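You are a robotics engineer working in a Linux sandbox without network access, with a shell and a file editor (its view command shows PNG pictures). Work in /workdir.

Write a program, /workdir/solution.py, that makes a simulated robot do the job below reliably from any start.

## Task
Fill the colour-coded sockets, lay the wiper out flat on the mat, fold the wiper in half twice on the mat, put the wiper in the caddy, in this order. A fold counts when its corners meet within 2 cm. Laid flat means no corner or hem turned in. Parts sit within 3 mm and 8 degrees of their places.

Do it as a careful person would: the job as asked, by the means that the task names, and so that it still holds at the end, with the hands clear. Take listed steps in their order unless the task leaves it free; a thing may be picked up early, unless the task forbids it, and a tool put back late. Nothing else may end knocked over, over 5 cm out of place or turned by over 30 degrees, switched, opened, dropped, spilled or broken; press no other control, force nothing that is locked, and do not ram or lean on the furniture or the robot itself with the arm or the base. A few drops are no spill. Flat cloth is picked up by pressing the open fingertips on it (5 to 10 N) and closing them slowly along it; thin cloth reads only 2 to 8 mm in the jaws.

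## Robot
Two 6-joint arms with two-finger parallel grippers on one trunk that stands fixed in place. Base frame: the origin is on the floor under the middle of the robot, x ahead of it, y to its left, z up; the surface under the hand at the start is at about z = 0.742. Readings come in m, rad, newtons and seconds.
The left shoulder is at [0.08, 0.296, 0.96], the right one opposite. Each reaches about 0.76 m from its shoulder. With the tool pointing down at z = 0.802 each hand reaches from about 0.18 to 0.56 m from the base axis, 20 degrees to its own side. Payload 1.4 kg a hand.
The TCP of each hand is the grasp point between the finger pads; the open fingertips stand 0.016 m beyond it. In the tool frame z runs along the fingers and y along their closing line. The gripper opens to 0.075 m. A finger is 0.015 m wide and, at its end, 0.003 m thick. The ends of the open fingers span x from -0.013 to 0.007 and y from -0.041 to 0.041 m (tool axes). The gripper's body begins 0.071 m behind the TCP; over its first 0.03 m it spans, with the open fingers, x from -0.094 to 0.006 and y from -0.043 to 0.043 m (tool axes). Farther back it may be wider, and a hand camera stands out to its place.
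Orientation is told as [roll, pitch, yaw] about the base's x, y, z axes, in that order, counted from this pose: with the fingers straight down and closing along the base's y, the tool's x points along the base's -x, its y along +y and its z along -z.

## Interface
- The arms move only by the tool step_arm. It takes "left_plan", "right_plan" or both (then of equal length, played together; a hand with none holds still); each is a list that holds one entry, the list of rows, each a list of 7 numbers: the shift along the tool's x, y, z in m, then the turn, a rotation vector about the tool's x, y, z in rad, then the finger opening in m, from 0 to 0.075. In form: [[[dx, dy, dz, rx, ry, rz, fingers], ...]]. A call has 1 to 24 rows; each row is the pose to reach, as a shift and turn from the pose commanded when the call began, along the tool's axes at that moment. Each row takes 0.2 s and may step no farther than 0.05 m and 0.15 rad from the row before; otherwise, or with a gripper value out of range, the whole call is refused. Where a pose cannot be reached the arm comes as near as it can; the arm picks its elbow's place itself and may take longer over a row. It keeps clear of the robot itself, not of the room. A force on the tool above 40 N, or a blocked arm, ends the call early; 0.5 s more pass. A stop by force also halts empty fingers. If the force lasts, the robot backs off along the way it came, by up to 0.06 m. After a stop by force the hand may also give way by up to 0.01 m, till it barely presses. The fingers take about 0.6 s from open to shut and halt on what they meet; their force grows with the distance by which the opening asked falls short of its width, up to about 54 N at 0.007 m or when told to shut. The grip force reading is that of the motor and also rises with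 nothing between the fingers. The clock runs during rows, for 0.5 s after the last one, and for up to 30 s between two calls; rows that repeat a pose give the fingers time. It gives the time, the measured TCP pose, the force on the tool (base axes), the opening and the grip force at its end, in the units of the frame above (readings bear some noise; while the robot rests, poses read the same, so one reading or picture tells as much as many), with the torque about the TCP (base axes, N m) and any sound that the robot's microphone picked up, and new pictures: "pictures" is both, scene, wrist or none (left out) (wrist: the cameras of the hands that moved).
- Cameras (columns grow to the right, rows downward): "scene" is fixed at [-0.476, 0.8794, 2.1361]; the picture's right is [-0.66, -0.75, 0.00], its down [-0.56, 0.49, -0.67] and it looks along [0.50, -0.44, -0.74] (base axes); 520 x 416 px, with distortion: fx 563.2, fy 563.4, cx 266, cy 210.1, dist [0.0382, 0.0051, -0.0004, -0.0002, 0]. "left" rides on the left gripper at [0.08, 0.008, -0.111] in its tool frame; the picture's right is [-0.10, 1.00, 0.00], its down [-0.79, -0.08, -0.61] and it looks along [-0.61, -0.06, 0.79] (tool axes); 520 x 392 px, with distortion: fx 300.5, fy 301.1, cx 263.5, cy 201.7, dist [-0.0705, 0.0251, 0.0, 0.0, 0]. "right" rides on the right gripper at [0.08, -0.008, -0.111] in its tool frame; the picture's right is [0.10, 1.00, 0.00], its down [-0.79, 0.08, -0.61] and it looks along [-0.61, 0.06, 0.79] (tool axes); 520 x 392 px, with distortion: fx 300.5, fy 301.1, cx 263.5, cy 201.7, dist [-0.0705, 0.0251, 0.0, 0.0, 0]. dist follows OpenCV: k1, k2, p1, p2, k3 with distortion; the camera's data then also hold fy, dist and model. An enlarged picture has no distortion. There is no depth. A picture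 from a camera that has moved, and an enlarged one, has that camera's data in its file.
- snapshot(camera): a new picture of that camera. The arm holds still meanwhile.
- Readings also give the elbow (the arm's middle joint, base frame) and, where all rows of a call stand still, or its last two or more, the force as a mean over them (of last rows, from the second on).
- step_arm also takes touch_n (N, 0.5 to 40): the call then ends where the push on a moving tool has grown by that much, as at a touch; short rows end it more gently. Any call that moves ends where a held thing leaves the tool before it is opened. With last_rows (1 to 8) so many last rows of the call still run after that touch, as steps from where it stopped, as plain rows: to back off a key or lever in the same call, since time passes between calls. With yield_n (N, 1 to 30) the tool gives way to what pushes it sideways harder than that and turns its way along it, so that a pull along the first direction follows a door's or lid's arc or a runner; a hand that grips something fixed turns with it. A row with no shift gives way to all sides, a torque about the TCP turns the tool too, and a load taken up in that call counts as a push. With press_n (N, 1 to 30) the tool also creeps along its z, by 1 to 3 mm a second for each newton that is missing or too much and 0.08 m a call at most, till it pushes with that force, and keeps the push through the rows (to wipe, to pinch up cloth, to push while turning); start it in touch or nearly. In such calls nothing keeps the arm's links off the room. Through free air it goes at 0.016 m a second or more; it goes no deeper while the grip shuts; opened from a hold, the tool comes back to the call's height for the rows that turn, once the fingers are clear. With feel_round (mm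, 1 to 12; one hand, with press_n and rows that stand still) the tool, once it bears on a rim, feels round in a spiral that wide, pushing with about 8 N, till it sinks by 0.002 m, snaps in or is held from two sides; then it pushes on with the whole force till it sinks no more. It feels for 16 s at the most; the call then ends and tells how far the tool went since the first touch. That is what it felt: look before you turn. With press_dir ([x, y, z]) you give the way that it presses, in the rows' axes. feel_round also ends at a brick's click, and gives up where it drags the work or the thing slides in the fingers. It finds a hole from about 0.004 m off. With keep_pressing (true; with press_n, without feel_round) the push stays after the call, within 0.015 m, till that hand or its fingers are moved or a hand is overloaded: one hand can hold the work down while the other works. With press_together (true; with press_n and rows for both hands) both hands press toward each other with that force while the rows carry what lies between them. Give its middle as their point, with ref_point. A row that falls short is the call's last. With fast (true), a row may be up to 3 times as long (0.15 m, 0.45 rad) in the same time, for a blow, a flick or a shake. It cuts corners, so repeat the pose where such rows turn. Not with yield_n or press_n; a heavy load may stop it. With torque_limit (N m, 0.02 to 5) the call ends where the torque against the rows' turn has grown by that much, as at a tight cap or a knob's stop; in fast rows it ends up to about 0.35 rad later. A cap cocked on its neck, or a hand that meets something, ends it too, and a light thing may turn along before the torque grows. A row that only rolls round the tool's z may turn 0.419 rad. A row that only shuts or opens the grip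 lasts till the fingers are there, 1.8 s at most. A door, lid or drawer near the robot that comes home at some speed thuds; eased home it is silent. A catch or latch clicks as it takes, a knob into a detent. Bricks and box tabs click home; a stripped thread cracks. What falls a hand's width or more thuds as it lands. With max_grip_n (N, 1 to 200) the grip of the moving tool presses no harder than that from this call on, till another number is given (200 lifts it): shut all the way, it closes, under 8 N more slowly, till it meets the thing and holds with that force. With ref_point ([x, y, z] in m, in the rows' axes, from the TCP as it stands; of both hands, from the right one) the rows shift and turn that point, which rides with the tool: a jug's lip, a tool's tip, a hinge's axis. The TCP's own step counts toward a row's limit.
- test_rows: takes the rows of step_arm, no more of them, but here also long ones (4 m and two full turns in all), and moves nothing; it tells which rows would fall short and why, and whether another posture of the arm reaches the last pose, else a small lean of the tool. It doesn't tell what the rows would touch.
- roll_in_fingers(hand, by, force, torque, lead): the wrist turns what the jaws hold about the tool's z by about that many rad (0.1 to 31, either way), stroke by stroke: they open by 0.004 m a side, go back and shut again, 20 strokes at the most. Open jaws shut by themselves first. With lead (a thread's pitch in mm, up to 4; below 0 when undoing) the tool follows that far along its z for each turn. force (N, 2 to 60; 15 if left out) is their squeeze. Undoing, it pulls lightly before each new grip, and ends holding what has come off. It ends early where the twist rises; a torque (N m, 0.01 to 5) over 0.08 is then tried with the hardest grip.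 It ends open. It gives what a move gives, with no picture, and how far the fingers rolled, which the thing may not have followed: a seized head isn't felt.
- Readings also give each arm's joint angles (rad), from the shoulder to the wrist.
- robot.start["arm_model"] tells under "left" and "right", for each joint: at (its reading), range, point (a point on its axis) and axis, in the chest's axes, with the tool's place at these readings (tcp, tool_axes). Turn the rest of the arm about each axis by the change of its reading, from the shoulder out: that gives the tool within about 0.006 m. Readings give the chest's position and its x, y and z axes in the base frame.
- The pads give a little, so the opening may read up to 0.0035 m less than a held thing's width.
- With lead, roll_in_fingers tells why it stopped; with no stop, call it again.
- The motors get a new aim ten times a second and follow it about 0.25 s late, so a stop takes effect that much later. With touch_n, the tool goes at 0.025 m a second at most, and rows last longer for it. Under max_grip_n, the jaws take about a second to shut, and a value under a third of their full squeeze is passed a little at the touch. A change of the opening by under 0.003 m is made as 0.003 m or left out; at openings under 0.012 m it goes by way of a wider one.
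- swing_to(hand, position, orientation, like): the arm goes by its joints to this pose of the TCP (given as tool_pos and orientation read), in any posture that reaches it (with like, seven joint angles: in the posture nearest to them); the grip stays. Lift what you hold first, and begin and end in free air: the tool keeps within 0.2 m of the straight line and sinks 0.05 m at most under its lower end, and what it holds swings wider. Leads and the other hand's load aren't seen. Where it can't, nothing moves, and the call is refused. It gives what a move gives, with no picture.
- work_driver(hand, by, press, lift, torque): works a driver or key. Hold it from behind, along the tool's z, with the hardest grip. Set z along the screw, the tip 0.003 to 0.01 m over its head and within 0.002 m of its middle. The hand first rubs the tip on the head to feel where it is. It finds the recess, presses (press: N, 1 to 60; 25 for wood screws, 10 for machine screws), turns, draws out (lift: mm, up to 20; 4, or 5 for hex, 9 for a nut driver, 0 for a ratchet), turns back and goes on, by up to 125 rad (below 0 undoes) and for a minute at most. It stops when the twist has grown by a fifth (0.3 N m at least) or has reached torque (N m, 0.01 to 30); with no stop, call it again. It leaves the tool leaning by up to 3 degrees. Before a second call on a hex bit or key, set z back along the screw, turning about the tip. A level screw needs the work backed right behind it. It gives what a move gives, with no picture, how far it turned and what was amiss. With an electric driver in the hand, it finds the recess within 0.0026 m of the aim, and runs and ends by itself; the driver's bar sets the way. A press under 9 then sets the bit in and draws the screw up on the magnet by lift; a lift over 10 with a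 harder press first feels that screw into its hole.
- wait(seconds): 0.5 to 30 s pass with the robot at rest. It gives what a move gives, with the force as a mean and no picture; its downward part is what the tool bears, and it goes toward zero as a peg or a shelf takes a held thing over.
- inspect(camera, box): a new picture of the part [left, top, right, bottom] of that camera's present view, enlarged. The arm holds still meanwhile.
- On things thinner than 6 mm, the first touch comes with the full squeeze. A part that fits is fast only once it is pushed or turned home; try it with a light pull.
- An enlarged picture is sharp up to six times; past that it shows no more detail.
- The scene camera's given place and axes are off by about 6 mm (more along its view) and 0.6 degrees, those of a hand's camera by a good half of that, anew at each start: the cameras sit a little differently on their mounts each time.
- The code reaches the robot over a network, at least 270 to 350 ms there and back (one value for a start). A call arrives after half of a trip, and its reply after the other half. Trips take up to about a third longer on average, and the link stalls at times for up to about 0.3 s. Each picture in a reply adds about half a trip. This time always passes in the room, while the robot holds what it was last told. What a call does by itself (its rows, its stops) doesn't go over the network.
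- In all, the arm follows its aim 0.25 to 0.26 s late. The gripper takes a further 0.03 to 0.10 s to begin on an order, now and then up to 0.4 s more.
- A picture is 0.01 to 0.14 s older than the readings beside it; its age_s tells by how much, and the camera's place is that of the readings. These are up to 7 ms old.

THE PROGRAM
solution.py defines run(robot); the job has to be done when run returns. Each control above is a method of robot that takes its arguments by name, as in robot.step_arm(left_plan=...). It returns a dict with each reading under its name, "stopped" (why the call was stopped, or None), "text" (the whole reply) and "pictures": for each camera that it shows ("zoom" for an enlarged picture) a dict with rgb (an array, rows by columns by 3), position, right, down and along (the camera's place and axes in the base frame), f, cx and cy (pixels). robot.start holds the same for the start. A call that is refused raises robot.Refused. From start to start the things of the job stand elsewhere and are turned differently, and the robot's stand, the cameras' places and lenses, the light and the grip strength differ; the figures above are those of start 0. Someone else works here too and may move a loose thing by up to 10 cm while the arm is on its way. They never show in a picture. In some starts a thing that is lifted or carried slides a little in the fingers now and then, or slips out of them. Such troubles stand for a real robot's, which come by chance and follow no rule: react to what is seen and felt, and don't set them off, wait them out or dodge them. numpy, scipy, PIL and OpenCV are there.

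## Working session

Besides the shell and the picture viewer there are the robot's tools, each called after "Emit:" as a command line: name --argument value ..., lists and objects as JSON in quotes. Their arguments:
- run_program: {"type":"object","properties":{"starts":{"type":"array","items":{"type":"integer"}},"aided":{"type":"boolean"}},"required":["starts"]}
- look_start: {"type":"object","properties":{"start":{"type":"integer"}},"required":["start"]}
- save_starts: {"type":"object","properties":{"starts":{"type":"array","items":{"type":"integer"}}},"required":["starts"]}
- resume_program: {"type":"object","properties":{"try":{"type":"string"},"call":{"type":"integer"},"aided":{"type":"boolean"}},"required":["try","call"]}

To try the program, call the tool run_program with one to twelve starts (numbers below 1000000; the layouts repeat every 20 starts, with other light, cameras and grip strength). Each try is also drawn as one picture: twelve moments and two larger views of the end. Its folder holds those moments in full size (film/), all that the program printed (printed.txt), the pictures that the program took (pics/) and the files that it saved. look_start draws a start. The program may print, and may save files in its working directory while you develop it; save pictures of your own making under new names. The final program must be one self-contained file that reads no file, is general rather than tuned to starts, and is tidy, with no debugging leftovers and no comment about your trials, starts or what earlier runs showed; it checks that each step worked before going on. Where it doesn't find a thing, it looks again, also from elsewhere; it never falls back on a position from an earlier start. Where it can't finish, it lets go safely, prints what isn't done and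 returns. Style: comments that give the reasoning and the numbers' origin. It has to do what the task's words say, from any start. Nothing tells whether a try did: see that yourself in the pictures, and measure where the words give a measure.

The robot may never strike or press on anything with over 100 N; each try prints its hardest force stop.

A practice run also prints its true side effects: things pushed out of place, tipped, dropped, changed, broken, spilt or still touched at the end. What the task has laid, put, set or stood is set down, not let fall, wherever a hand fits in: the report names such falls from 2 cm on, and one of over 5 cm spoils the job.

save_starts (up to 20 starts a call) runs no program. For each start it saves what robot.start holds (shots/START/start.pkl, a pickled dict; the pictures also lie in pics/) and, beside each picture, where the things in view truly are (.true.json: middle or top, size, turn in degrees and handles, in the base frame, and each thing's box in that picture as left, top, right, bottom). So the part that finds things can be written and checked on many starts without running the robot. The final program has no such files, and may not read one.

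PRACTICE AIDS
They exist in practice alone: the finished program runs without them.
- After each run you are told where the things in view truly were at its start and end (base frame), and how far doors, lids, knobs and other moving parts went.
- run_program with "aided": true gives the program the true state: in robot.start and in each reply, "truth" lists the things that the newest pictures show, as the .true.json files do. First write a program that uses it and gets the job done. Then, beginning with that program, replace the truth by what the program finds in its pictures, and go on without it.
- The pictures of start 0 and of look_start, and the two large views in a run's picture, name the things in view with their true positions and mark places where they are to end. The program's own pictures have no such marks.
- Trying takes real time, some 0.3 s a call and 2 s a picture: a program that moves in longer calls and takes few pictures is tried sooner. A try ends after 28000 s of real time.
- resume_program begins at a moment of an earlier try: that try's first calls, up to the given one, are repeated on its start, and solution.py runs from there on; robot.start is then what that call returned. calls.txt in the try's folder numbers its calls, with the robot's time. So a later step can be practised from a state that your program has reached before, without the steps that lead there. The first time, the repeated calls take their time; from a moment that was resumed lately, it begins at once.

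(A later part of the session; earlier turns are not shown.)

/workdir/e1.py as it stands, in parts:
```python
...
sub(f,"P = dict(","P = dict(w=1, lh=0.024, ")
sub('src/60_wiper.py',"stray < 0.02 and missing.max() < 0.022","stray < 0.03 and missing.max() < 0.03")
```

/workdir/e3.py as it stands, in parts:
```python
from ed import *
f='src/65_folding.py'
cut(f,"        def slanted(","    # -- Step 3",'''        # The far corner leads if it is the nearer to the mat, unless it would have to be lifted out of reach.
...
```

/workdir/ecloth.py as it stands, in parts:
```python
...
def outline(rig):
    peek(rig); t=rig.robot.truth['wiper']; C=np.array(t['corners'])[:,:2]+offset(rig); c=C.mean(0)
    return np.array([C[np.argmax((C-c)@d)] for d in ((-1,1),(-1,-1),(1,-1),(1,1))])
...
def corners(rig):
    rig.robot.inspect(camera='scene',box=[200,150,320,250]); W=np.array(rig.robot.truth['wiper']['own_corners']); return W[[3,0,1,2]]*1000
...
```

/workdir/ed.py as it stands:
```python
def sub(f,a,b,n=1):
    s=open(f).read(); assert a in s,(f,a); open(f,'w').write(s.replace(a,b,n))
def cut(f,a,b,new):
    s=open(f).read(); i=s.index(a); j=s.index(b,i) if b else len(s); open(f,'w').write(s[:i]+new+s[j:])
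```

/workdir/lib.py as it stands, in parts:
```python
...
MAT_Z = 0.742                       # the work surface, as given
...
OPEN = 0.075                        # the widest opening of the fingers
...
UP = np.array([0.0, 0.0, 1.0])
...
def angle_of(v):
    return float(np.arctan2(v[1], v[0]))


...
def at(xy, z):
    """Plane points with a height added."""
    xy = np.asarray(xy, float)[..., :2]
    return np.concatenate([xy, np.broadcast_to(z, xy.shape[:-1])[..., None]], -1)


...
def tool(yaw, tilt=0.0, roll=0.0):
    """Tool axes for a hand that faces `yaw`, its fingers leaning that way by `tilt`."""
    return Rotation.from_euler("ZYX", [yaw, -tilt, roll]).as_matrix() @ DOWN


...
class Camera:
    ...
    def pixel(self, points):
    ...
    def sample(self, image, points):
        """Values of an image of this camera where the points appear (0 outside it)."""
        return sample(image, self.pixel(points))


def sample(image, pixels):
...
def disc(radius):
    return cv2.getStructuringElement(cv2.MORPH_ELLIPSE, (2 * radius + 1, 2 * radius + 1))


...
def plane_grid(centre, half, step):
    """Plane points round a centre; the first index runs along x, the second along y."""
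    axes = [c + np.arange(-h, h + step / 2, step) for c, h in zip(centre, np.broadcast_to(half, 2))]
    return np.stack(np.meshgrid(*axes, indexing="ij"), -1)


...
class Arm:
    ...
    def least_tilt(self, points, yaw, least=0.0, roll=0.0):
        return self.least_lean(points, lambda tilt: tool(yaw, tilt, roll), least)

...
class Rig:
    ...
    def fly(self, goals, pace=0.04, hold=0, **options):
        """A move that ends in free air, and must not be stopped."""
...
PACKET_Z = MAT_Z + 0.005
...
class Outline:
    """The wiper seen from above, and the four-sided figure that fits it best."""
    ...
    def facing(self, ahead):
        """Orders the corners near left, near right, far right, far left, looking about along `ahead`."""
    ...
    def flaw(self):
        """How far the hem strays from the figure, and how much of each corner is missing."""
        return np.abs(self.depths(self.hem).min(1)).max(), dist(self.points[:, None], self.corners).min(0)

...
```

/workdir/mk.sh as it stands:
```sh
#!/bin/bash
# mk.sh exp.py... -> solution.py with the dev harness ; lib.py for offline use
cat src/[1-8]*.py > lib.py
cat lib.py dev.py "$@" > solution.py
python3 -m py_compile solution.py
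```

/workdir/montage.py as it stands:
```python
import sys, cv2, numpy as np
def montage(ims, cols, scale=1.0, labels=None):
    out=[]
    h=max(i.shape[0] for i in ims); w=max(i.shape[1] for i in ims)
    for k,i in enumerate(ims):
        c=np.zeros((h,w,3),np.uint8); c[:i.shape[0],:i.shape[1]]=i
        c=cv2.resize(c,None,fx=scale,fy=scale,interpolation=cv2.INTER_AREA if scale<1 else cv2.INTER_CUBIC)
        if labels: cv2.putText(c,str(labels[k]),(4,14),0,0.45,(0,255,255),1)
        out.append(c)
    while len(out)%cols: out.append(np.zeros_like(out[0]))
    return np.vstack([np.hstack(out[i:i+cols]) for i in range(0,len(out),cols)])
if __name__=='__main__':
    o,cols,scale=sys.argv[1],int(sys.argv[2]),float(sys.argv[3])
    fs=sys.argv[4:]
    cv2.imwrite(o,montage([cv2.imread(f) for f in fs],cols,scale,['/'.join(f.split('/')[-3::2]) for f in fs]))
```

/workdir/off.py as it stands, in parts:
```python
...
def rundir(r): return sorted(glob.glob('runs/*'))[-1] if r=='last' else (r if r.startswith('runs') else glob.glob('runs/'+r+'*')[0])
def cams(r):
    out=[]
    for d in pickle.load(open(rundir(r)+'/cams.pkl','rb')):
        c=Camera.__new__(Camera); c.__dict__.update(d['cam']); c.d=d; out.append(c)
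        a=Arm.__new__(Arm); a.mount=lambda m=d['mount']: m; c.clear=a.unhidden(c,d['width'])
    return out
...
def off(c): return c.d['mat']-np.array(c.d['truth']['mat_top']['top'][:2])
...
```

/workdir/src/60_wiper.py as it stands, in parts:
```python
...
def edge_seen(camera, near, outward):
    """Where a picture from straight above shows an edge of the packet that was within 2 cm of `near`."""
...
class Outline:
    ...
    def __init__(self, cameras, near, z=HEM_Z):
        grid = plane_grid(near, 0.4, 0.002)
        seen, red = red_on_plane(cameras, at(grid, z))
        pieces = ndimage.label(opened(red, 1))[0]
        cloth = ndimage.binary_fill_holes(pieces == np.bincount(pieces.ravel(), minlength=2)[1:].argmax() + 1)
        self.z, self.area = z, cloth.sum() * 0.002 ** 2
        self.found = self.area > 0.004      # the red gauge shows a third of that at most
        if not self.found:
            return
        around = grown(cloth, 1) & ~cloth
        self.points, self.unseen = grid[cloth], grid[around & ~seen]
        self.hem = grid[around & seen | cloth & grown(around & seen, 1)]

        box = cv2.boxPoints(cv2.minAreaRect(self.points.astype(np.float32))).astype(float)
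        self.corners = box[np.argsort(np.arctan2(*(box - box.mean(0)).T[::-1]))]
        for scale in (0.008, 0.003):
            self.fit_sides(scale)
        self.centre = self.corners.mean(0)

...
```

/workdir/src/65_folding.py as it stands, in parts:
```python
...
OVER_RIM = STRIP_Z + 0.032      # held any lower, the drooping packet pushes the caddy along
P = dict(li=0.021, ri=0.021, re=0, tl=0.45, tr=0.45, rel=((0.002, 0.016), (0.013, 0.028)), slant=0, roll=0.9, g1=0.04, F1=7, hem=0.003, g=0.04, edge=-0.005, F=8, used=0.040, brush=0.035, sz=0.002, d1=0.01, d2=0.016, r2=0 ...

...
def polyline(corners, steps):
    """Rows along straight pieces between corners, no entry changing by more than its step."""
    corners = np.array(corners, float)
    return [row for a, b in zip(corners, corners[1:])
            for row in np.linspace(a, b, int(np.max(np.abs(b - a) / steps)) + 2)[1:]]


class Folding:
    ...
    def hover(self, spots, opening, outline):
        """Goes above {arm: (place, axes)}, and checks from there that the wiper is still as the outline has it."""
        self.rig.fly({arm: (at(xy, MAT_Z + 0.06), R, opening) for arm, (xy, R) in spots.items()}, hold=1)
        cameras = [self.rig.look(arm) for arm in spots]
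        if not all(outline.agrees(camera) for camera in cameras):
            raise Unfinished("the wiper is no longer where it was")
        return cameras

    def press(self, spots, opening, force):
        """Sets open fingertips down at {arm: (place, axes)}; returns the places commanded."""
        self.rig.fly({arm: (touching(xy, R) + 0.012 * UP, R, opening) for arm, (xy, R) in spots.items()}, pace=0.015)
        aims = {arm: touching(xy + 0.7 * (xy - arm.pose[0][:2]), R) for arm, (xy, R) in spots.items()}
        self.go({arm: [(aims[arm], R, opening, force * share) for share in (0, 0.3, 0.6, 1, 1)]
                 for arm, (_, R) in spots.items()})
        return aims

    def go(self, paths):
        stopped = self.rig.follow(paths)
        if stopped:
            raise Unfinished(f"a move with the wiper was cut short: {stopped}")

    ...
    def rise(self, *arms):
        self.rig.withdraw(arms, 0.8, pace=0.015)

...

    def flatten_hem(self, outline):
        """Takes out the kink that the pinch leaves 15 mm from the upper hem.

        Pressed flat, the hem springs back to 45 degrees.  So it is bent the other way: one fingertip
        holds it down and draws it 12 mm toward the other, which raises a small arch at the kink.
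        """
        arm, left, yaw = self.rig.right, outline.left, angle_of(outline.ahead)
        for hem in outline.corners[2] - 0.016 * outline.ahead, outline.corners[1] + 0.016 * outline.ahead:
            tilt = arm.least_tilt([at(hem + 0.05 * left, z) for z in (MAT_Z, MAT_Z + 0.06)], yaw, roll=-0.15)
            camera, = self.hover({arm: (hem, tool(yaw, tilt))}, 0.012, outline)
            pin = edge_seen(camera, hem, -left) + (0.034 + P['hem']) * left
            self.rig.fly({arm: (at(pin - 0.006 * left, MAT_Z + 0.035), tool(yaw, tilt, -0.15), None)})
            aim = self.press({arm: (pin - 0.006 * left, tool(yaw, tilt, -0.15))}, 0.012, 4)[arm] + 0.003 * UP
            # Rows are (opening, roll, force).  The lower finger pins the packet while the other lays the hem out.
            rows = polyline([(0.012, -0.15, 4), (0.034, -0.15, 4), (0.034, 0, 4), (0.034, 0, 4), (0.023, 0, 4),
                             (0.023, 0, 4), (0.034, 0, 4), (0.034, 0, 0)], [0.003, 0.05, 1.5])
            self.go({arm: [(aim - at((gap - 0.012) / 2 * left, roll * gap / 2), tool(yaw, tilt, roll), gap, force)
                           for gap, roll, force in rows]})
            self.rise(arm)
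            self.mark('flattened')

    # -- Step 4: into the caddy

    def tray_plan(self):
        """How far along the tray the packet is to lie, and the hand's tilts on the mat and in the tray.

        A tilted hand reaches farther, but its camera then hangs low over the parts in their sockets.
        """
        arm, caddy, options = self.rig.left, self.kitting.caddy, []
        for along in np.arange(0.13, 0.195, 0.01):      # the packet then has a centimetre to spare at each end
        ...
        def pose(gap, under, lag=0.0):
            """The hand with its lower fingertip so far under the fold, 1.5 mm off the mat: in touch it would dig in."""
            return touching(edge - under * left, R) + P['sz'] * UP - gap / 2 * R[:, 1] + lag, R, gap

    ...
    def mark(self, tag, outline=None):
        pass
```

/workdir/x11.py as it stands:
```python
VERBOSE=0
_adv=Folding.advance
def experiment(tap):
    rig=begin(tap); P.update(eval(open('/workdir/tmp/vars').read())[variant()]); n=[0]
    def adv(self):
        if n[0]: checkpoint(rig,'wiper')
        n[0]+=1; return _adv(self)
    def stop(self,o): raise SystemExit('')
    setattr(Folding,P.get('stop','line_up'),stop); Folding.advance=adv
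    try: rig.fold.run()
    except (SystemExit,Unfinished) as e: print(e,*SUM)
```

```bash
cd /workdir; cat src/55_kitting.py
```

```text
# ---------------------------------------------------------------------------------------------
# Step 1: the parts go into their sockets, by the left hand
# ---------------------------------------------------------------------------------------------

GRIP_HEIGHT = 0.029     # fingertips above a part's foot: 9 mm are left over the strip when it is home
GRIP_AHEAD = 0.004      # the pads' middle lies this far ahead of the fingertips' line
ABOVE_PARTS = 0.85      # fingertips at this height clear the tallest part, even in its socket


class Kitting:
    def __init__(self, rig):
        self.rig, self.arm = rig, rig.left
        self.parts, self.caddy = kit(), Caddy()
        self.held = None        # the part in the fingers,
        self.in_hand = None     # and its foot and axis in their frame
        self.glimpses = []      # pictures from places where a part was not as expected
        self.chance = np.random.default_rng(0)

    def floor_at(self, xy):
        if self.caddy.within(CADDY_BOX, xy):
            return TRAY_Z if self.caddy.within(TRAY_BOX, xy) else STRIP_Z
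        return MAT_Z if (np.abs(xy[:2] - self.rig.mat) < MAT_HALF).all() else TABLE_Z

    def things(self, but=None):
        """Points on the parts, to keep clear of."""
        return np.reshape([part.surface() for part in self.parts if part is not but and part.foot is not None], (-1, 3))

    def survey(self):
        """Finds the caddy and all the parts; if some are missing, it looks from more places."""
        arm, caddy = self.arm, self.caddy
        cameras, self.glimpses = self.glimpses, []
        rounds = [[(0.2, 0.3, 0.95, 0), (0.31, 0.37, 0.95, 0), (0.39, 0.3, 0.94, 0)],
                  [(0.3, 0.15, 0.95, -0.9), (0.22, 0.2, 0.94, -1.5), (0.24, 0.46, 0.94, 1.1), (0.37, 0.45, 0.94, 0.6)],
                  [(0.42, 0.1, 0.93, -0.4), (0.3, -0.03, 0.94, -0.9), (0.22, 0.4, 0.9, -1.2), (0.46, 0.36, 0.9, 0)]]
        for views in rounds:
            for x, y, z, yaw in views:
                p = np.array([x, y, z])
                self.rig.fly({arm: (p, tool(yaw, arm.least_tilt([p], yaw)), OPEN)}, hold=1)
                cameras.append(self.rig.look(arm))
            if not (any([caddy.sight(camera) for camera in cameras]) if caddy.slots else caddy.read_code(cameras)):
                continue
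            for part in self.parts:
                part.seated = self.in_socket(part, cameras)
                home = at(caddy.socket(part), TRAY_Z), UP
                part.foot, part.axis = home if part.seated else part.locate(cameras, self.floor_at)
            # A part that seems to lie may only be seen badly, so that calls for the second round too.
            if all(part.foot is not None and (part.axis[2] > 0.7 or len(cameras) > 5) for part in self.parts):
                return
        if caddy.slots is None:
            raise Unfinished("the caddy's sockets are nowhere to be seen")

    def in_socket(self, part, cameras):
        """Whether pictures show a part standing sunk in its socket."""
        foot, votes = at(self.caddy.socket(part), TRAY_Z), []
        for camera in cameras:
            # Standing on the strip instead, it would show 2 cm higher and longer.
            match, in_view, _ = part.sunk().overlap(camera, foot, UP)
            votes.append(in_view * np.array([1, match, part.overlap(camera, at(foot, STRIP_Z), UP)[0]]))
        seen, home, proud = np.sum(votes, axis=0)
        # Seated parts give 0.45 to 0.85, one that lies across its socket up to 0.5.  What was felt decides between.
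        return home > 0.35 * seen - 0.01 if part.seated else home > max(0.55 * seen, 0.3, proud - 0.08 * seen)

    def close_up(self, point, half=110):
        """An enlarged picture round a point."""
        half = np.array([half, 0.75 * half])
        middle = np.clip(self.arm.camera_at(*self.arm.pose).pixel(point), half, self.arm.lens.clear.shape[::-1] - half)
        return self.rig.look(self.arm, np.r_[middle - half, middle + half])

    def hover(self, part, tips, opening, yaws):
        """Goes above a part, turned for an easy grip with a free view, and finds it anew from there."""
        arm, others, options = self.arm, self.things(part), []
        above = at(tips, ABOVE_PARTS)
        # Close to the deck the wrist has room only if the hand leans away from it.
        for lean in (0, 0.28) if tips[0] < DECK[0] + 0.1 else (0,):
            for yaw in yaws:
                tilt = arm.least_tilt([tips, above], yaw)
                R = turn([0, lean, 0]) @ tool(yaw, tilt)
                eye = arm.camera_at(above, R).p
                past_deck = np.interp(DECK[1], [TABLE_Z, eye[2]], [tips[0] - part.radius, eye[0]]) - DECK[0]
                room = min([hand_room(tips + up * UP, R, opening, others) for up in (0, 0.02, 0.04)] + [0.012])
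                # A hemmed-in part is taken only when waiting for its neighbours to go hasn't helped.
                if tilt < 0.46 and (room > 0.002 or part.mishaps > 4):
                    # Chance decides between equals, so a second try is not the same as the first.
                    options.append((200 * room + 20 * min(past_deck, 0) - 2 * (tilt + lean) - 0.1 * abs(yaw - 0.3)
                                    - 2 * lean * abs(np.sin(yaw)) + 0.3 * self.chance.random() * part.mishaps, yaw, R))
        for _, yaw, R in sorted(options, key=lambda option: -option[0]):
            if self.rig.allows(arm, [(above, R), (tips - [0.006, 0, 0], R)]):
                self.rig.fly({arm: (above, R, opening)}, hold=1)
                self.find_again(part)
                return yaw, R
        part.mishaps = max(part.mishaps, 4)
        raise Unfinished(f"the {part.name} is out of reach")

    def find_again(self, part):
        camera = self.close_up(part.foot + part.middle * part.axis)
        fits = [part.refined(camera, part.foot, part.axis, 0.015)]
        if part.axis[2] < 0.7:      # from afar, a lying part can be seen end for end
            fits.append(part.refined(camera, part.foot + 2 * part.middle * part.axis, -part.axis, 0.015))
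        score, foot, axis = max(fits, key=lambda fit: fit[0] + part.stands_out(camera, *fit[1:]))
        if score < 0.45:
            self.glimpses = [self.rig.look(self.arm)]
            raise Unfinished(f"the {part.name} is no longer where it was")
        part.foot, part.axis = foot, axis

    def take(self, part, tips, R):
        """Goes straight down round a part and grips it.  The arm's lag, read part way, is made up for."""
        arm = self.arm
        lag = np.zeros(2)
        for height in (0.045, 0.02, -0.001):
            self.rig.fly({arm: (tips + at(lag, height), R, None)}, pace=0.015)
            lag += 0.7 * (tips - arm.pose[0])[:2]
        self.rig.grip({arm: 0.0})
        if not -0.005 < arm.width - 2 * part.radius < 0.002:        # the pads give by up to 3.5 mm
            raise Unfinished(f"the fingers didn't close on the {part.name}")
        p, R = arm.pose
        # The fingers have pushed it to the middle between them and squared it to their pads.
        self.held, self.in_hand = part, (R.T @ (part.foot - p) * [1, 0, 1], unit(R.T @ part.axis * [1, 0, 1]))

    def holding(self, foot, yaw):
        """The hand's pose that holds the part upright with its foot at a place."""
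        in_hand, axis = self.in_hand
        R = tool(yaw, np.arctan2(-axis[0], -axis[2]))
        return foot - R @ in_hand, R, 0.0

    def held_pose(self):
        p, R = self.arm.pose
        return p + R @ self.in_hand[0], R @ self.in_hand[1]

    def check_hold(self, stopped):
        part = self.held
        if self.arm.width < part.radius:
            self.held = None
            raise Unfinished(f"the {part.name} slipped from the fingers")
        if stopped:
            raise Unfinished(f"a move with the {part.name} was cut short: {stopped}")

    def carry(self, goal):
        """Takes the hand to a pose, with the held part no higher than the things on the way call for."""
        part, start, others = self.held, self.arm.pose, self.things(self.held)
        count = int(max(dist(start[0][:2], goal[0][:2]) / 0.012, np.linalg.norm(rotvec(start[1].T @ goal[1])) / 0.1))
        poses = [between(start, goal, share) for share in np.linspace(0, 1, count + 2)]
        for p, R in poses:
            ends = p + (self.in_hand[0] + [[0], [0.5 * part.height], [part.height]] * self.in_hand[1]) @ R.T
            lowest = ends[:, 2].min() - part.radius * np.hypot(*(R @ self.in_hand[1])[:2])
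            floor = STRIP_Z if self.caddy.within(CADDY_BOX, ends, 0.035).any() else MAT_Z
            below = dist(others[:, None, :2], ends[:, :2]).min(1) < part.radius + 0.012
            p[2] += others[below, 2].max(initial=floor) + 0.012 - lowest
            while hand_room(p, R, 2 * part.radius, others) < 0.007:
                p[2] += 0.005
        heights = ndimage.maximum_filter1d([p[2] for p, _ in poses], 3)
        way = [start] + [(at(p, z), R) for (p, R), z in zip(poses, heights)] + [goal]
        self.check_hold(self.rig.follow({self.arm: [(*pose, 0.0) for pose in glide(way, 0.018)]}))

    def set_down(self, goal):
        """Carries the held part to where the hand at this pose rests it on its floor, and lets go."""
        arm, part = self.arm, self.held
        p, R = goal[:2]
        self.carry((p + 0.012 * UP, R))
        self.check_hold(self.rig.move({arm: (p - 0.003 * UP, R, 0.0)}, pace=0.006))
        foot, axis = self.held_pose()
        part.foot, part.axis = foot, UP if axis[2] > 0.7 else unit(at(axis, 0))
        self.let_go(0.016)

    def let_go(self, spare):
        arm = self.arm
        self.rig.grip({arm: 2 * self.held.radius + spare})
        self.held = None
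        self.rise()

    def rise(self):
        """Straight up until the fingers are clear of everything."""
        p, R = self.arm.pose
        if p[2] < ABOVE_PARTS - 0.005:
            self.rig.fly({self.arm: (at(p, ABOVE_PARTS), R, None)}, pace=0.02)

    def sight_socket(self):
        """Measures the caddy from close by, and returns the picture."""
        caddy = self.caddy
        camera = self.close_up(at(caddy.socket(self.held), STRIP_Z + 0.005), 130)

        def labels():
            return fit_edges(camera, caddy.wire, [*caddy.origin, caddy.yaw], [0.004, 0.004, 0.02], [0.004, 0.002, 0.001])

        caddy.sight(camera)
        x, share = labels()
        if share < 0.5 and caddy.sight(self.rig.look(self.arm)):
            x, share = labels()
        if share < 0.5:
            raise Unfinished("the caddy is no longer where it was")
        caddy.origin, caddy.yaw = x[:2], x[2]
        return camera

    def sight_hold(self, camera, slid):
        """Measures how the part now sits in the fingers, given how far it is known to have slid up."""
        part, (p, R), (foot, axis) = self.held, self.arm.pose, self.held_pose()

        def pose(x):    # slid along itself, swung about the closing line, and shifted across the pads
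            swung = turn(R[:, 1] * x[1]) @ axis
            return foot + 0.036 * (axis - swung) + x[0] * swung + x[2] * R[:, 1] + x[3] * np.cross(R[:, 1], axis), swung

        def fit(slide, swing, spread):
            return fit_edges(camera, lambda x: part.wire(camera, *pose(x)), [slide, swing, 0, 0], spread,
                             [0.003, 0.0015, 0.001])

        # One picture hardly tells a slide from a shift, so the part is taken to sit as before while that fits.
        y, share = fit(slid, 0, [0.0002, 0.01, 0.0007, 0.002])
        if share < 0.65:
            guesses = [(slide, swing) for slide in (0, -0.005, -0.01) for swing in (0, 0.15, -0.15)] + [(-0.015, 0)]
            other, better = max((fit(*guess, [0.003, 0.05, 0.0007, 0.001]) for guess in guesses), key=lambda fit: fit[1])
            if better > share + 0.12:
                y, share = other, better
        if share < 0.4:
            raise Unfinished(f"the {part.name} has shifted too far in the fingers")
        foot, axis = pose(y)
        self.in_hand = R.T @ (foot - p), R.T @ axis

    def insert(self, part):
        """Puts the held part into its socket, which has only 0.8 mm to spare on each side."""
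        arm, caddy = self.arm, self.caddy
        # Turned by 0.9 rad toward the empty side, the fingers pass in front of the neighbour.
        options = []
        for yaw in caddy.yaw + np.arange(-1.5, 1.6, 0.15):
            p, R, _ = self.holding(at(caddy.socket(part), TRAY_Z), yaw)
            room = min(hand_room(p, R, 2 * part.radius + 0.006, self.things(part)), 0.007)
            options.append((room + 0.1 * min(arm.ease(at(p, ABOVE_PARTS), R), 0.05) - 1e-4 * abs(yaw - 0.3), yaw))
        yaw = max(options)[1]

        def go(offset, *heights):
            """Takes the foot through heights over the rim; returns how far it then is from the socket's mouth."""
            poses = [self.holding(at(caddy.socket(part) + offset, STRIP_Z + height), yaw) for height in heights]
            self.check_hold(self.rig.follow({arm: poses}))
            return self.held_pose()[0] - at(caddy.socket(part), STRIP_Z)

        slid = 0.0
        for attempt in range(8):
            # Over the dark hole the foot's edge wouldn't show, so it is measured over the tray's edge.
            self.carry(self.holding(at(caddy.socket(part) + 0.028 * heading(caddy.yaw), STRIP_Z + 0.016), yaw)[:2])
            self.sight_hold(self.sight_socket(), slid)
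            # If measuring twice hasn't helped, the aim goes round the measured place.
            aim = 0.0012 * heading(2.4 * attempt) * (attempt > 1)
            go(0.014 * heading(caddy.yaw), 0.016)
            lag = aim - go(aim, 0.016, 0.016, 0.011, 0.006)[:2]
            self.sight_socket()
            # Friction leaves the hand a millimetre or two off, but alike each time it comes down alike.
            descent = 0.012, 0.012, 0.008, 0.004
            for _ in range(4):
                miss = aim - go(aim + lag, *descent, 0.001)[:2]
                if dist(miss, 0) < 0.0005:
                    break
                lag += 0.8 * miss
            else:
                go(aim + lag, *descent)
            # Pressed on the rim with 6 N, the soft arm still reads 3 to 5 mm deep; in the hole, 10 or more.
            depth = -go(aim + lag, -0.002, -0.005, -0.009, -0.013)[2]
            if depth > 0.008 and -go(aim + lag, -0.018, -0.023)[2] > 0.016:
                part.foot, part.axis, part.seated = at(caddy.socket(part), TRAY_Z), UP, True
                self.let_go(0.006)
                part.seated = self.in_socket(part, [self.rig.look(arm)])
                return
            slid = depth - 0.004 if abs(depth - 0.004) > 0.002 else 0.0
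            go(aim + lag, 0.0, 0.008, 0.016)
        raise Unfinished(f"the {part.name} won't go into its socket")

    def pick(self, part):
        """Takes a standing part from above."""
        height = part.foot[2] + GRIP_HEIGHT
        yaw, R = self.hover(part, at(part.foot, height), 2 * part.radius + 0.02, np.arange(-1.8, 1.9, 0.2))
        self.take(part, at(part.foot[:2] - GRIP_AHEAD * heading(yaw), height), R)

    def free_spot(self):
        """A place on the mat, in easy reach and away from the parts."""
        near = max(self.rig.mat[0] - 0.16, DECK[0] + 0.16)      # a hand that leans back has to clear the deck
        spots = [np.array([near + x, self.rig.mat[1] + y]) for y in (0.11, 0.04) for x in (0, 0.06)]
        return max(spots, key=lambda spot: dist(self.things(self.held)[:, :2], spot).min(initial=0.1))

    def stand_up(self, part):
        """Stands a fallen part on its foot.  That takes room, so it is first laid out on the mat."""
        arm, opening = self.arm, 2 * part.radius + 0.016

        def tips(height):
            return part.foot + 0.031 * part.axis + (height - part.radius) * UP

        def nearest(yaw):
            return yaw + wrap(angle_of(part.axis) - yaw, np.pi)

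        along = wrap(angle_of(part.axis) + np.array([0, np.pi]))
        yaw, R = self.hover(part, tips(0.004), opening, along)
        self.take(part, tips(0.004), turn((nearest(yaw) - yaw) * UP) @ R)
        # Facing across its arm, the hand can lean far forward and far back.
        spot, (_, R) = self.free_spot(), arm.pose
        sideways = arm.outward(spot) + np.pi / 2
        facing = sideways if part.axis[:2] @ heading(yaw) < 0 else sideways - np.pi
        self.carry((at(arm.pose[0], arm.pose[0][2] + 0.012), R))
        halfway = turn(wrap(arm.outward(spot) - yaw) * UP) @ R
        self.carry((at(spot, MAT_Z + 0.02), halfway))
        self.set_down((at(spot, MAT_Z + 0.004), turn(wrap(facing - yaw) * UP) @ R))

        # Gripped with the fingers leaning 45 degrees toward its foot, it is upright when they lean as far back.
        self.rig.fly({arm: (at(spot, ABOVE_PARTS), tool(arm.outward(spot)), opening)})
        self.rig.fly({arm: (at(spot, ABOVE_PARTS), tool(sideways), opening)}, hold=1)
        part.foot[2] = MAT_Z + part.radius
        self.find_again(part)
        yaw = nearest(sideways)
        if part.axis[:2] @ heading(yaw) > 0:
            raise Unfinished(f"the {part.name} lies the other way round")
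        self.rig.fly({arm: (tips(0.06), tool(yaw, 0.78), opening)})
        self.take(part, tips(0.008), tool(yaw, 0.78))
        upright = self.holding(at(spot, MAT_Z), yaw)
        for goal in ((tips(0.055), arm.pose[1], 0.0), (upright[0] + 0.02 * UP, *upright[1:])):
            self.check_hold(self.rig.move({arm: goal}, pace=0.015))
        self.set_down(upright)
        part.foot[2] = MAT_Z
        self.rig.fly({arm: (at(spot, ABOVE_PARTS), tool(yaw), None)})

    def fill(self, part):
        if part.foot is None:
            raise Unfinished(f"the {part.name} is nowhere to be seen")
        if part.axis[2] < 0.7:
            self.stand_up(part)
        self.pick(part)
        self.insert(part)
        if not part.seated:
            raise Unfinished(f"the {part.name} doesn't show in its socket")

    def recover(self):
        """After a mishap: stands or lays what is still held on the mat, and gets the hand clear."""
        arm = self.arm
        if self.held and arm.width > self.held.radius:
            p, R = arm.pose
            foot, axis = self.held_pose()
            lowest = foot[2] - self.held.radius * np.hypot(*axis[:2])
            self.set_down((at(self.free_spot(), MAT_Z + p[2] - lowest), R))
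        self.held = None
        if arm.width > 0.003:
            self.rig.grip({arm: min(arm.width + 0.007, OPEN)})
        self.rise()
        self.rig.robot.wait(seconds=2)      # a fallen part has to come to rest

    def run(self):
        """Fills the sockets that are still empty."""
        shaken, part = False, None
        for _ in range(30):
            try:
                if shaken:
                    self.recover()
                if shaken or part is None:
                    self.survey()
                shaken, left = False, [part for part in self.parts if not part.seated]
                if not left:
                    return
                # Along the row, so that each part has a neighbour on one side only; a troublesome one waits.
                part = min(left, key=lambda part: (part.mishaps // 5, self.caddy.slots[part.colour]))
                if part.mishaps >= 10:
                    break
                self.fill(part)
            except Unfinished as mishap:
                print(f"trying again: {mishap}")
                shaken = True
                if part:
                    part.mishaps += 1
        raise Unfinished("not in their sockets: " + ", ".join(part.name for part in self.parts if not part.seated))
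```

```bash
cd /workdir; for r in 140_start58 141_start36 142_start58; do echo $r; grep CP runs/$r/trace.txt; tail -3 runs/$r/trace.txt | cut -c1-250; done; cat t35.py t34.py t38.py; ls runs | tail -5; df -h /workdir | tail -1
```

```text
140_start58
CP wiper 306
CP wiper 314
CP wiper 322
318 seen t475 [[603,41,19],[635,45,1],[637,47,3],[628,41,20]] top24 w45.2,75.0 | size[164 141] flaw46 [4 3 5 5] err[42 14 15 18] uns0 foldsNone
CP wiper 322
326 seen t486 [[603,41,19],[635,45,1],[637,47,3],[628,41,20]] top24 w45.2,75.0 | size[166 136] flaw49 [4 4 1 4] err[36 18 20 16] uns0 foldsNone
141_start36
CP wiper 322
318 brushed t466 [[575,-16,20],[587,-4,1],[588,-1,3],[579,-6,19]] top26 w45.0,44.8
CP wiper 322
326 seen t478 [[575,-16,20],[587,-4,1],[588,-1,3],[579,-6,19]] top29 w45.0,74.6 | size[168 139] flaw7 [5 5 5 5] err[22  6  6 14] uns0 folds2
142_start58
CP wiper 308
303 brushed t455 [[614,38,20],[635,42,1],[637,43,3],[625,43,19]] top33 w45.2,45.4
CP wiper 308
312 seen t469 [[614,38,20],[635,42,1],[637,43,3],[625,43,19]] top33 w45.2,75.0 | size[170 139] flaw7 [4 5 4 4] err[25  3  1 13] uns0 folds2
from off import *
from montage import montage
# ortho crops of the surveys: which = index of the 'seen' line among packets (0 first, -1 last); 's' = last strip
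ims=[];lab=[]
which=sys.argv[1].split(',')
for d in sorted(sum([glob.glob(f'runs/{r}*') for r in sys.argv[2:]],[])):
    try: T=[l for l in open(d+'/trace.txt') if ' seen ' in l]
    except: continue
    Pk=[int(l.split()[0]) for l in T if 'folds2' in l]; St=[int(l.split()[0]) for l in T if 'folds1' in l]
    if not Pk: continue
    CC=cams(d)
    for w in which:
        try: n=St[-1] if w=='s' else Pk[int(w)]
        except: continue
        S=[c for c in CC if not c.d['zoom'] and n-9<=c.d['n']<=n and c.d['pose'][0][2]>0.9]
        W=np.array(S[-1].d['truth']['wiper']['own_corners'])[:,:2]+off(S[-1]); half=.16 if w=='s' else .11
        o=Outline(S,W.mean(0),PACKET_Z)
        g=plane_grid(o.centre,half,half/100)[::-1,::-1]; P3=at(g,PACKET_Z); acc=0;ws=1e-9
        for c in S:
            px=c.pixel(P3); k=((sample(c.clear,px)>0.99)*((c.p[2]-MAT_Z)/dist(P3,c.p)**3)**4)[...,None]; acc=acc+k*sample(c.rgb,px); ws=ws+k
        im=(acc/ws); im=np.clip((im-20)*1.25,0,255)
        ims.append(np.ascontiguousarray(im.astype(np.uint8)[...,::-1])); lab.append(d[5:].replace('start','')+':'+w)
cv2.imwrite('tmp/a.png',montage(ims,6,1.0,lab))
import sys,glob,numpy as np
for d in sorted(sum([glob.glob(f'runs/{r}*') for r in sys.argv[1:]],[])):
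    try: T=[l.split() for l in open(d+'/trace.txt') if 'CP' not in l]
    except: continue
    T=[(l[1],np.array(eval([x for x in l if x.startswith('[[')][0]),float)) for l in T if l[1] in('seen','flattened','brushed','down','pinched')]
    ks=[i for i,t in enumerate(T) if t[0]=='flattened']
    if not ks: continue
    s=''
    for i in [ks[0]-1]+ks[:4]:
        W=T[i][1]; D=W[[3,0]]-W[1]; s+=' || '+' '.join('%3d,%3d,%2d'%(-v[1],v[0],v[2]) for v in D)+' b(%d,%d)'%tuple((W[1]-T[ks[0]-1][1][1])[[1,0]]*[-1,1])
    print(d[5:],s)
from off import *
from montage import montage
ims=[];lab=[]
for d in sorted(sum([glob.glob(f'runs/{r}*') for r in sys.argv[1:]],[])):
    C=cams(d); tag=d[5:].replace('start','')
    Q=[c for c in C if not c.d['zoom'] and 0<c.d['width']<.009 and c.d['pose'][0][2]<MAT_Z+.012][-2:]
    for c in Q: ims.append(np.ascontiguousarray(c.rgb[110:200,200:320,::-1])); lab.append(f"{tag} w{c.d['width']*1e3:.1f}")
    for c in [c for c in C if c.d['zoom']][2:4]: ims.append(np.ascontiguousarray(c.rgb[...,::-1])); lab.append('')
    S=[c for c in C if c.d['pose'][0][2]>.9 and not c.d['zoom']][-1]; o=Outline([S],S.on_plane(np.array([260.,120]),MAT_Z)[:2],PACKET_Z); u,v=S.pixel(at(o.centre,PACKET_Z)).astype(int)
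    v=max(v,66); ims.append(np.ascontiguousarray(S.rgb[v-66:v+66,u-88:u+88,::-1])); lab.append('')
cv2.imwrite('tmp/a.png',montage([cv2.resize(i,(240,180),interpolation=cv2.INTER_CUBIC) for i in ims],5,1.0,lab))
143_start36
144_start58
145_start36
146_start58
147_start36
/dev/vda        252G   13G   69G  16% /
```

```bash
cd /workdir; python3 t38.py 140_ 141_ 142_ 144_; cat off.py; cat tmp/vars
```

```text
import pickle,glob,sys
from lib import *
np.set_printoptions(linewidth=200, suppress=True, precision=4)
def rundir(r): return sorted(glob.glob('runs/*'))[-1] if r=='last' else (r if r.startswith('runs') else glob.glob('runs/'+r+'*')[0])
def cams(r):
    out=[]
    for d in pickle.load(open(rundir(r)+'/cams.pkl','rb')):
        c=Camera.__new__(Camera); c.__dict__.update(d['cam']); c.d=d; out.append(c)
        a=Arm.__new__(Arm); a.mount=lambda m=d['mount']: m; c.clear=a.unhidden(c,d['width'])
    return out
def save(img,name='tmp/a.png'): cv2.imwrite(name,np.ascontiguousarray(np.clip(img,0,255).astype(np.uint8)[...,::-1]) if img.ndim==3 else np.clip(img,0,255).astype(np.uint8))
def start(s): return pickle.load(open(f'shots/{s}/start.pkl','rb'))
def off(c): return c.d['mat']-np.array(c.d['truth']['mat_top']['top'][:2])
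def txy(c,name): return np.array(c.d['truth'][name]['centre'][:2])+off(c)
NAMES=['wax stick','red gauge','green gauge','tip brush','oil dropper']
def crop_fit(c,p,foot,axis,text,size=200,half=45,extra=None):
    u,v=c.pixel(foot+axis*p.height/2); k=size/(2*half)
    M=np.array([[k,0,size/2-k*u],[0,k,size/2-k*v]]); im=cv2.warpAffine(c.rgb,M,(size,size),flags=cv2.INTER_CUBIC)
    if hasattr(c,'colours'):
        m=cv2.warpAffine(c.colours[p.colour].astype(np.uint8)*255,M,(size,size))>127; im[m^ndimage.binary_erosion(m)]=(0,255,255)
    W=p.wire(c,foot,axis)[0]
    if extra is not None: W=np.r_[W,extra]
    for q in c.pixel(W)@M[:,:2].T+M[:,2]: cv2.circle(im,(int(round(q[0])),int(round(q[1]))),0,(255,0,255),-1)
    cv2.putText(im,text,(2,12),0,0.42,(0,0,0),1); return im
def sheet(ims,cols):
    ims=ims+[ims[0]*0]*(-len(ims)%cols); save(np.vstack([np.hstack(ims[i:i+cols]) for i in range(0,len(ims),cols)]))
import lib,io
class _U(pickle.Unpickler):
    def find_class(s,m,n): return getattr(lib,n) if m=='<run_path>' else super().find_class(m,n)
def states(n=100): return [_U(open(f,'rb')).load() for f in sorted(glob.glob('tmp/states/*.pkl'))[-n:]]
[dict(stop='turn_packet',pics2=1,**v) for v in (dict(ri=.035,tl=.55),dict(re=.008),dict(F=4),dict(tl=.7,tr=.2)) for _ in (0,1)]
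```

View /workdir/tmp/a.png

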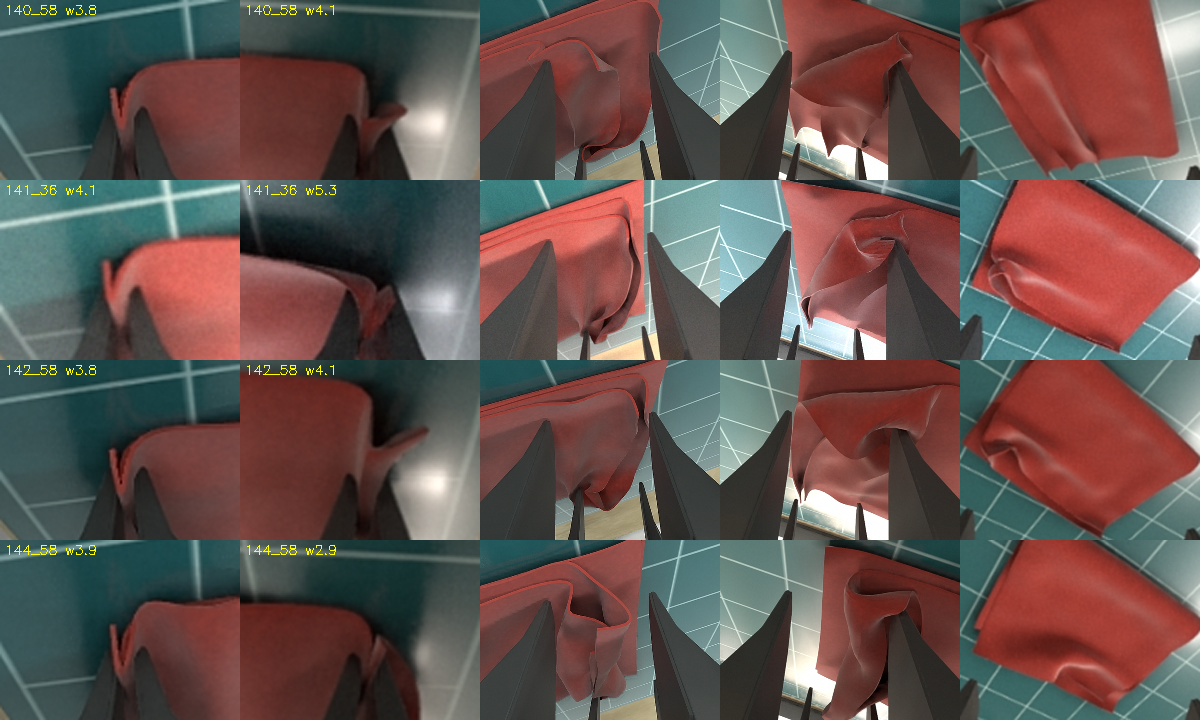

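```bash
cd /workdir; cat > t39.py <<'E'
from off import *
from montage import montage
d=rundir(sys.argv[1]); CC=cams(d); ims=[]
for n in map(int,sys.argv[2:]):
    S=[c for c in CC if not c.d['zoom'] and n-6<=c.d['n']<=n and c.d['pose'][0][2]>0.9]
    W=np.array(S[-1].d['truth']['wiper']['own_corners'])[:,:2]+off(S[-1])
    o=Outline(S,W.mean(0),PACKET_Z); o.facing(np.array([1.,0]))
    g=plane_grid(o.centre,.13,.0005)[::-1,::-1]; P3=at(g,PACKET_Z)
    im=sample(S[-1].rgb,S[-1].pixel(P3)).astype(np.uint8).copy()
    for h in o.hem:
        i,j=((o.centre+.13-h)/.0005).astype(int); cv2.circle(im,(int(j),int(i)),1,(255,255,0),-1)
    print(len(S),o.size,o.flaw()); ims.append(np.ascontiguousarray(im[...,::-1]))
cv2.imwrite('tmp/a.png',montage(ims,3,0.8,['']*len(ims)))
E
python3 t39.py 140_ 310 318
```

```text
1 [0.1397 0.1636] (np.float64(0.045361044842275274), array([0.0059, 0.0053, 0.005 , 0.0053]))
1 [0.1411 0.164 ] (np.float64(0.0448725607656489), array([0.0052, 0.0046, 0.0045, 0.005 ]))
```

View /workdir/tmp/a.png

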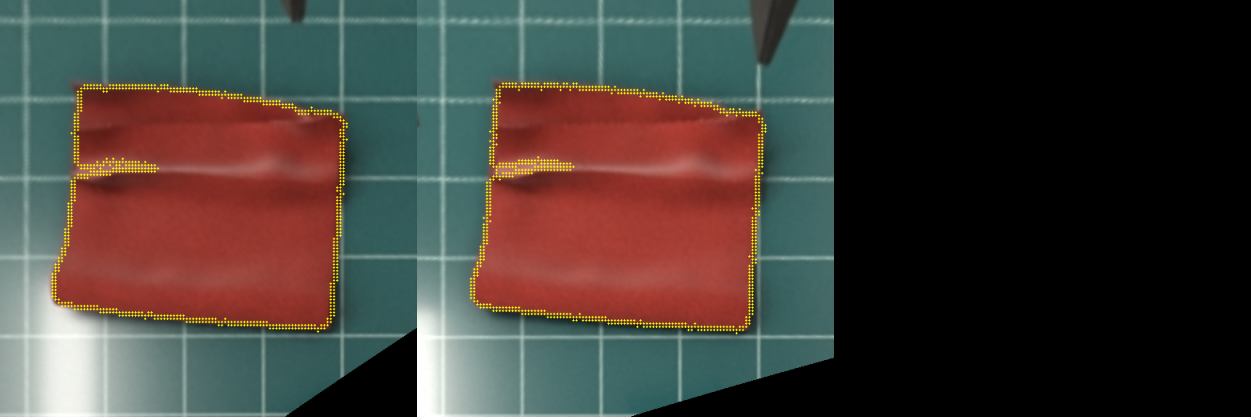

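```bash
cd /workdir; cat > e.py <<'E'
from ed import *
sub('src/60_wiper.py','''        cloth = ndimage.binary_fill_holes(pieces == np.bincount(pieces.ravel(), minlength=2)[1:].argmax() + 1)
''','''        largest = pieces == np.bincount(pieces.ravel(), minlength=2)[1:].argmax() + 1
        # Highlights on ridges are too pale to count as red; the slits and holes that they leave are filled.
        cloth = ndimage.binary_fill_holes(ndimage.binary_closing(largest, disc(4)))
''')
cut('src/65_folding.py','    def flatten_hem(self, outline):','    # -- Step 4: into the caddy','''    def spread(self, pin, outline, tilt, stages):
        """Pins the packet with one fingertip, while the other works toward its hems in (opening, roll, force) stages."""
        arm, left, yaw = self.rig.right, outline.left, angle_of(outline.ahead)
        first, roll, force = stages[0]
        middle, R = pin - first / 2 * left, tool(yaw, tilt, roll)
        self.rig.fly({arm: (at(middle, MAT_Z + 0.035), R, first)})
        aim = self.press({arm: (middle, R)}, first, force)[arm] + 0.003 * UP
        self.go({arm: [(aim - at((gap - first) / 2 * left, roll * gap / 2), tool(yaw, tilt, roll), gap, force)
                       for gap, roll, force in polyline(stages, [0.004, 0.05, 1.5])]})

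    def flatten_hem(self, outline):
        """Takes out what the pinch leaves in the upper layers: at times a ruck, and always a kink 15 mm from the hem.

        The ruck is brushed out to the hem.  The kink, pressed flat, springs back to 45 degrees, so it is bent
        the other way: one fingertip holds the hem down and draws it toward the other, which raises a small arch.
        """
        arm, left, yaw = self.rig.right, outline.left, angle_of(outline.ahead)
        for hem in outline.corners[2] - 0.016 * outline.ahead, outline.corners[1] + 0.016 * outline.ahead:
            tilt = arm.least_tilt([at(hem + 0.07 * left, z) for z in (MAT_Z, MAT_Z + 0.06)], yaw, roll=-0.15)
            camera, = self.hover({arm: (hem, tool(yaw, tilt))}, 0.012, outline)
            edge = edge_seen(camera, hem, -left)
            if P['iron']:
                self.spread(edge + P['iron'] * left, outline, tilt, [(0.012, -0.15, 4), (0.03, P['r1'], 4), (OPEN, P['r2'], 4), (OPEN, P['r2'], 4), (OPEN, P['r2'], 0)])
                self.rig.fly({arm: (at(arm.pose[0], MAT_Z + 0.035), arm.pose[1], None)}, pace=0.015)
                self.mark('ironed')
            self.spread(edge + 0.037 * left, outline, tilt,
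                        [(0.012, -0.15, 4), (0.034, -0.15, 4), (0.034, 0, 4), (0.034, 0, 4), (0.023, 0, 4),
                         (0.023, 0, 4), (0.034, 0, 4), (0.034, 0, 0)])
            self.rise(arm)
            self.mark('flattened')

''')
sub('src/65_folding.py',"d2=0.016, r2=0.0, up=0.032)","d2=0.016, iron=0.075, r1=-0.1, r2=-0.05)")
E
python3 e.py; cat > t34.py <<'E'
import sys,glob,numpy as np
for d in sorted(sum([glob.glob(f'runs/{r}*') for r in sys.argv[1:]],[])):
    try: T=[l.split() for l in open(d+'/trace.txt') if 'CP' not in l]
    except: continue
    T=[(l[1],np.array(eval([x for x in l if x.startswith('[[')][0]),float)) for l in T if l[1] in('seen','flattened','ironed','brushed','down','pinched')]
    ks=[i for i,t in enumerate(T) if t[0] in('flattened','ironed')]
    if not ks: continue
    s=''
    for i in [ks[0]-1]+ks[:4]:
        W=T[i][1]; D=W[[3,0]]-W[1]; s+=' || '+T[i][0][0]+' '+' '.join('%3d,%3d,%2d'%(-v[1],v[0],v[2]) for v in D)
    print(d[5:],s)
E
echo "[dict()]*9" > tmp/vars; echo 0 > tmp/variant; ./mk.sh cdev.py x11.py
```

```text
(no output)
```

Emit:
resume_program --try "140_start58" --call 306 --aided true

```text
start 58: the program ran to its end; ended at 551 s after 55 calls; force stops 0; side effects: none; picture: runs/148_start58/film.png
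truly, at the start (base frame, m): oil dropper middle [0.517, 0.487, 0.782], turned 81.0 degrees; tip brush middle [0.409, 0.236, 0.776], turned 48.0 degrees; green gauge middle [0.445, 0.529, 0.773], turned 105.0 degrees; red gauge middle [0.455, 0.569, 0.773], turned 98.0 degrees; wax stick middle [0.373, 0.411, 0.771], turned -160.0 degrees; wiper middle [0.511, -0.372, 0.741], its own corners [[0.396, -0.195, 0.744], [0.309, -0.448, 0.739], [0.629, -0.556, 0.741], [0.714, -0.291, 0.741]], 99% lying open; mat top [0.57, -0.02, 0.742], turned -90.0 degrees; caddy top [0.638, 0.325, 0.744], turned -90.0 degrees
truly, at the end (base frame, m): oil dropper middle [0.477, 0.405, 0.786], turned -171.0 degrees; tip brush middle [0.478, 0.365, 0.78], turned 68.0 degrees; green gauge middle [0.477, 0.325, 0.776], turned 90.0 degrees; red gauge middle [0.478, 0.284, 0.776], turned 59.0 degrees; wax stick middle [0.478, 0.244, 0.774], turned -165.0 degrees; wiper middle [0.579, -0.033, 0.746], its own corners [[0.659, -0.09, 0.755], [0.661, -0.097, 0.743], [0.663, -0.098, 0.745], [0.658, -0.1, 0.756]], 26% lying open; mat top [0.57, -0.02, 0.742], turned -90.0 degrees; caddy top [0.638, 0.325, 0.744], turned -90.0 degrees; caddy middle [0.61, 0.325, 0.752], turned -90.0 degrees
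variant 0
 P38(2,2,2|-7,-5,19|-31,-7,18) P36 P14(1,2,2|3,-3,13|-7,-2,12)
```

Emit:
resume_program --try "141_start36" --call 322 --aided true

```text
start 36: the program ran to its end; ended at 563 s after 55 calls; force stops 0; side effects: none; picture: runs/149_start36/film.png
truly, at the start (base frame, m): oil dropper middle [0.355, 0.349, 0.782], turned -24.0 degrees; tip brush middle [0.338, 0.209, 0.776], turned -52.0 degrees; green gauge middle [0.349, 0.287, 0.773], turned 39.0 degrees; red gauge middle [0.325, 0.49, 0.773], turned -51.0 degrees; wax stick middle [0.395, 0.424, 0.771], turned 179.0 degrees; wiper middle [0.516, -0.388, 0.742], its own corners [[0.324, -0.298, 0.742], [0.384, -0.558, 0.742], [0.713, -0.482, 0.741], [0.646, -0.212, 0.743]], 99% lying open; mat top [0.52, -0.07, 0.742], turned -90.0 degrees; caddy top [0.588, 0.275, 0.744], turned -90.0 degrees; caddy middle [0.56, 0.275, 0.752], turned -90.0 degrees
truly, at the end (base frame, m): oil dropper middle [0.427, 0.355, 0.786], turned -7.0 degrees; tip brush middle [0.428, 0.314, 0.78], turned -24.0 degrees; green gauge middle [0.428, 0.274, 0.776], turned 70.0 degrees; red gauge middle [0.429, 0.234, 0.776], turned -15.0 degrees; wax stick middle [0.428, 0.194, 0.774], turned 174.0 degrees; wiper middle [0.531, -0.075, 0.746], its own corners [[0.61, -0.13, 0.756], [0.618, -0.13, 0.743], [0.621, -0.132, 0.745], [0.616, -0.132, 0.755]], 26% lying open; mat top [0.52, -0.07, 0.742], turned -90.0 degrees; caddy top [0.588, 0.275, 0.744], turned -90.0 degrees; caddy middle [0.56, 0.275, 0.752], turned -90.0 degrees
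variant 1
 P26(1,3,2|-8,-2,18|-12,-12,19) P26 P16(2,3,2|2,-2,12|-1,-8,13)
```

Emit:
resume_program --try "142_start58" --call 308 --aided true

```text
start 58: the program ran to its end; ended at 551 s after 53 calls; force stops 0; side effects: none; picture: runs/150_start58/film.png
truly, at the start (base frame, m): oil dropper middle [0.517, 0.487, 0.782], turned 81.0 degrees; tip brush middle [0.409, 0.236, 0.776], turned 48.0 degrees; green gauge middle [0.445, 0.529, 0.773], turned 105.0 degrees; red gauge middle [0.455, 0.569, 0.773], turned 98.0 degrees; wax stick middle [0.373, 0.411, 0.771], turned -160.0 degrees; wiper middle [0.511, -0.372, 0.741], its own corners [[0.396, -0.195, 0.744], [0.309, -0.448, 0.739], [0.629, -0.556, 0.741], [0.714, -0.291, 0.741]], 99% lying open; mat top [0.57, -0.02, 0.742], turned -90.0 degrees; caddy top [0.638, 0.325, 0.744], turned -90.0 degrees
truly, at the end (base frame, m): oil dropper middle [0.477, 0.405, 0.786], turned -171.0 degrees; tip brush middle [0.478, 0.365, 0.78], turned 68.0 degrees; green gauge middle [0.477, 0.325, 0.776], turned 90.0 degrees; red gauge middle [0.478, 0.284, 0.776], turned 59.0 degrees; wax stick middle [0.478, 0.244, 0.774], turned -165.0 degrees; wiper middle [0.569, -0.023, 0.746], its own corners [[0.648, -0.069, 0.762], [0.654, -0.083, 0.743], [0.655, -0.085, 0.745], [0.654, -0.081, 0.756]], 26% lying open; mat top [0.57, -0.02, 0.742], turned -90.0 degrees; caddy top [0.638, 0.325, 0.744], turned -90.0 degrees; caddy middle [0.61, 0.325, 0.752], turned -90.0 degrees
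variant 2
 P29(2,1,2|-10,-1,18|-20,-7,19) P28 P24(2,1,2|-2,0,13|-14,-5,19)
```

```bash
cd /workdir; python3 t34.py 148 149 150; python3 t35.py 0,1,2 148 149 150
```

```text
148_start58  || s  -6, -4,19 -30, -8,18 || i   2, -4,14 -13, -4,17 || f   3, -4,13  -7, -3,12 || i   2, -4,13  -8, -2,12 || f   3, -3,13  -7, -2,12
149_start36  || s  -7, -3,17 -10,-12,19 || i   1, -2,14  -1,-12,15 || f   2, -1,12   2,-10,13 || i   2, -1,12  -1, -7,13 || f   2, -2,12   0, -8,13
150_start58  || s  -9,  0,18 -19, -7,19 || i  -3,  0,14 -11, -7,16 || f  -3,  0,13 -13, -7,19 || i  -2,  1,13 -15, -6,19 || f  -2,  0,13 -14, -6,19
```

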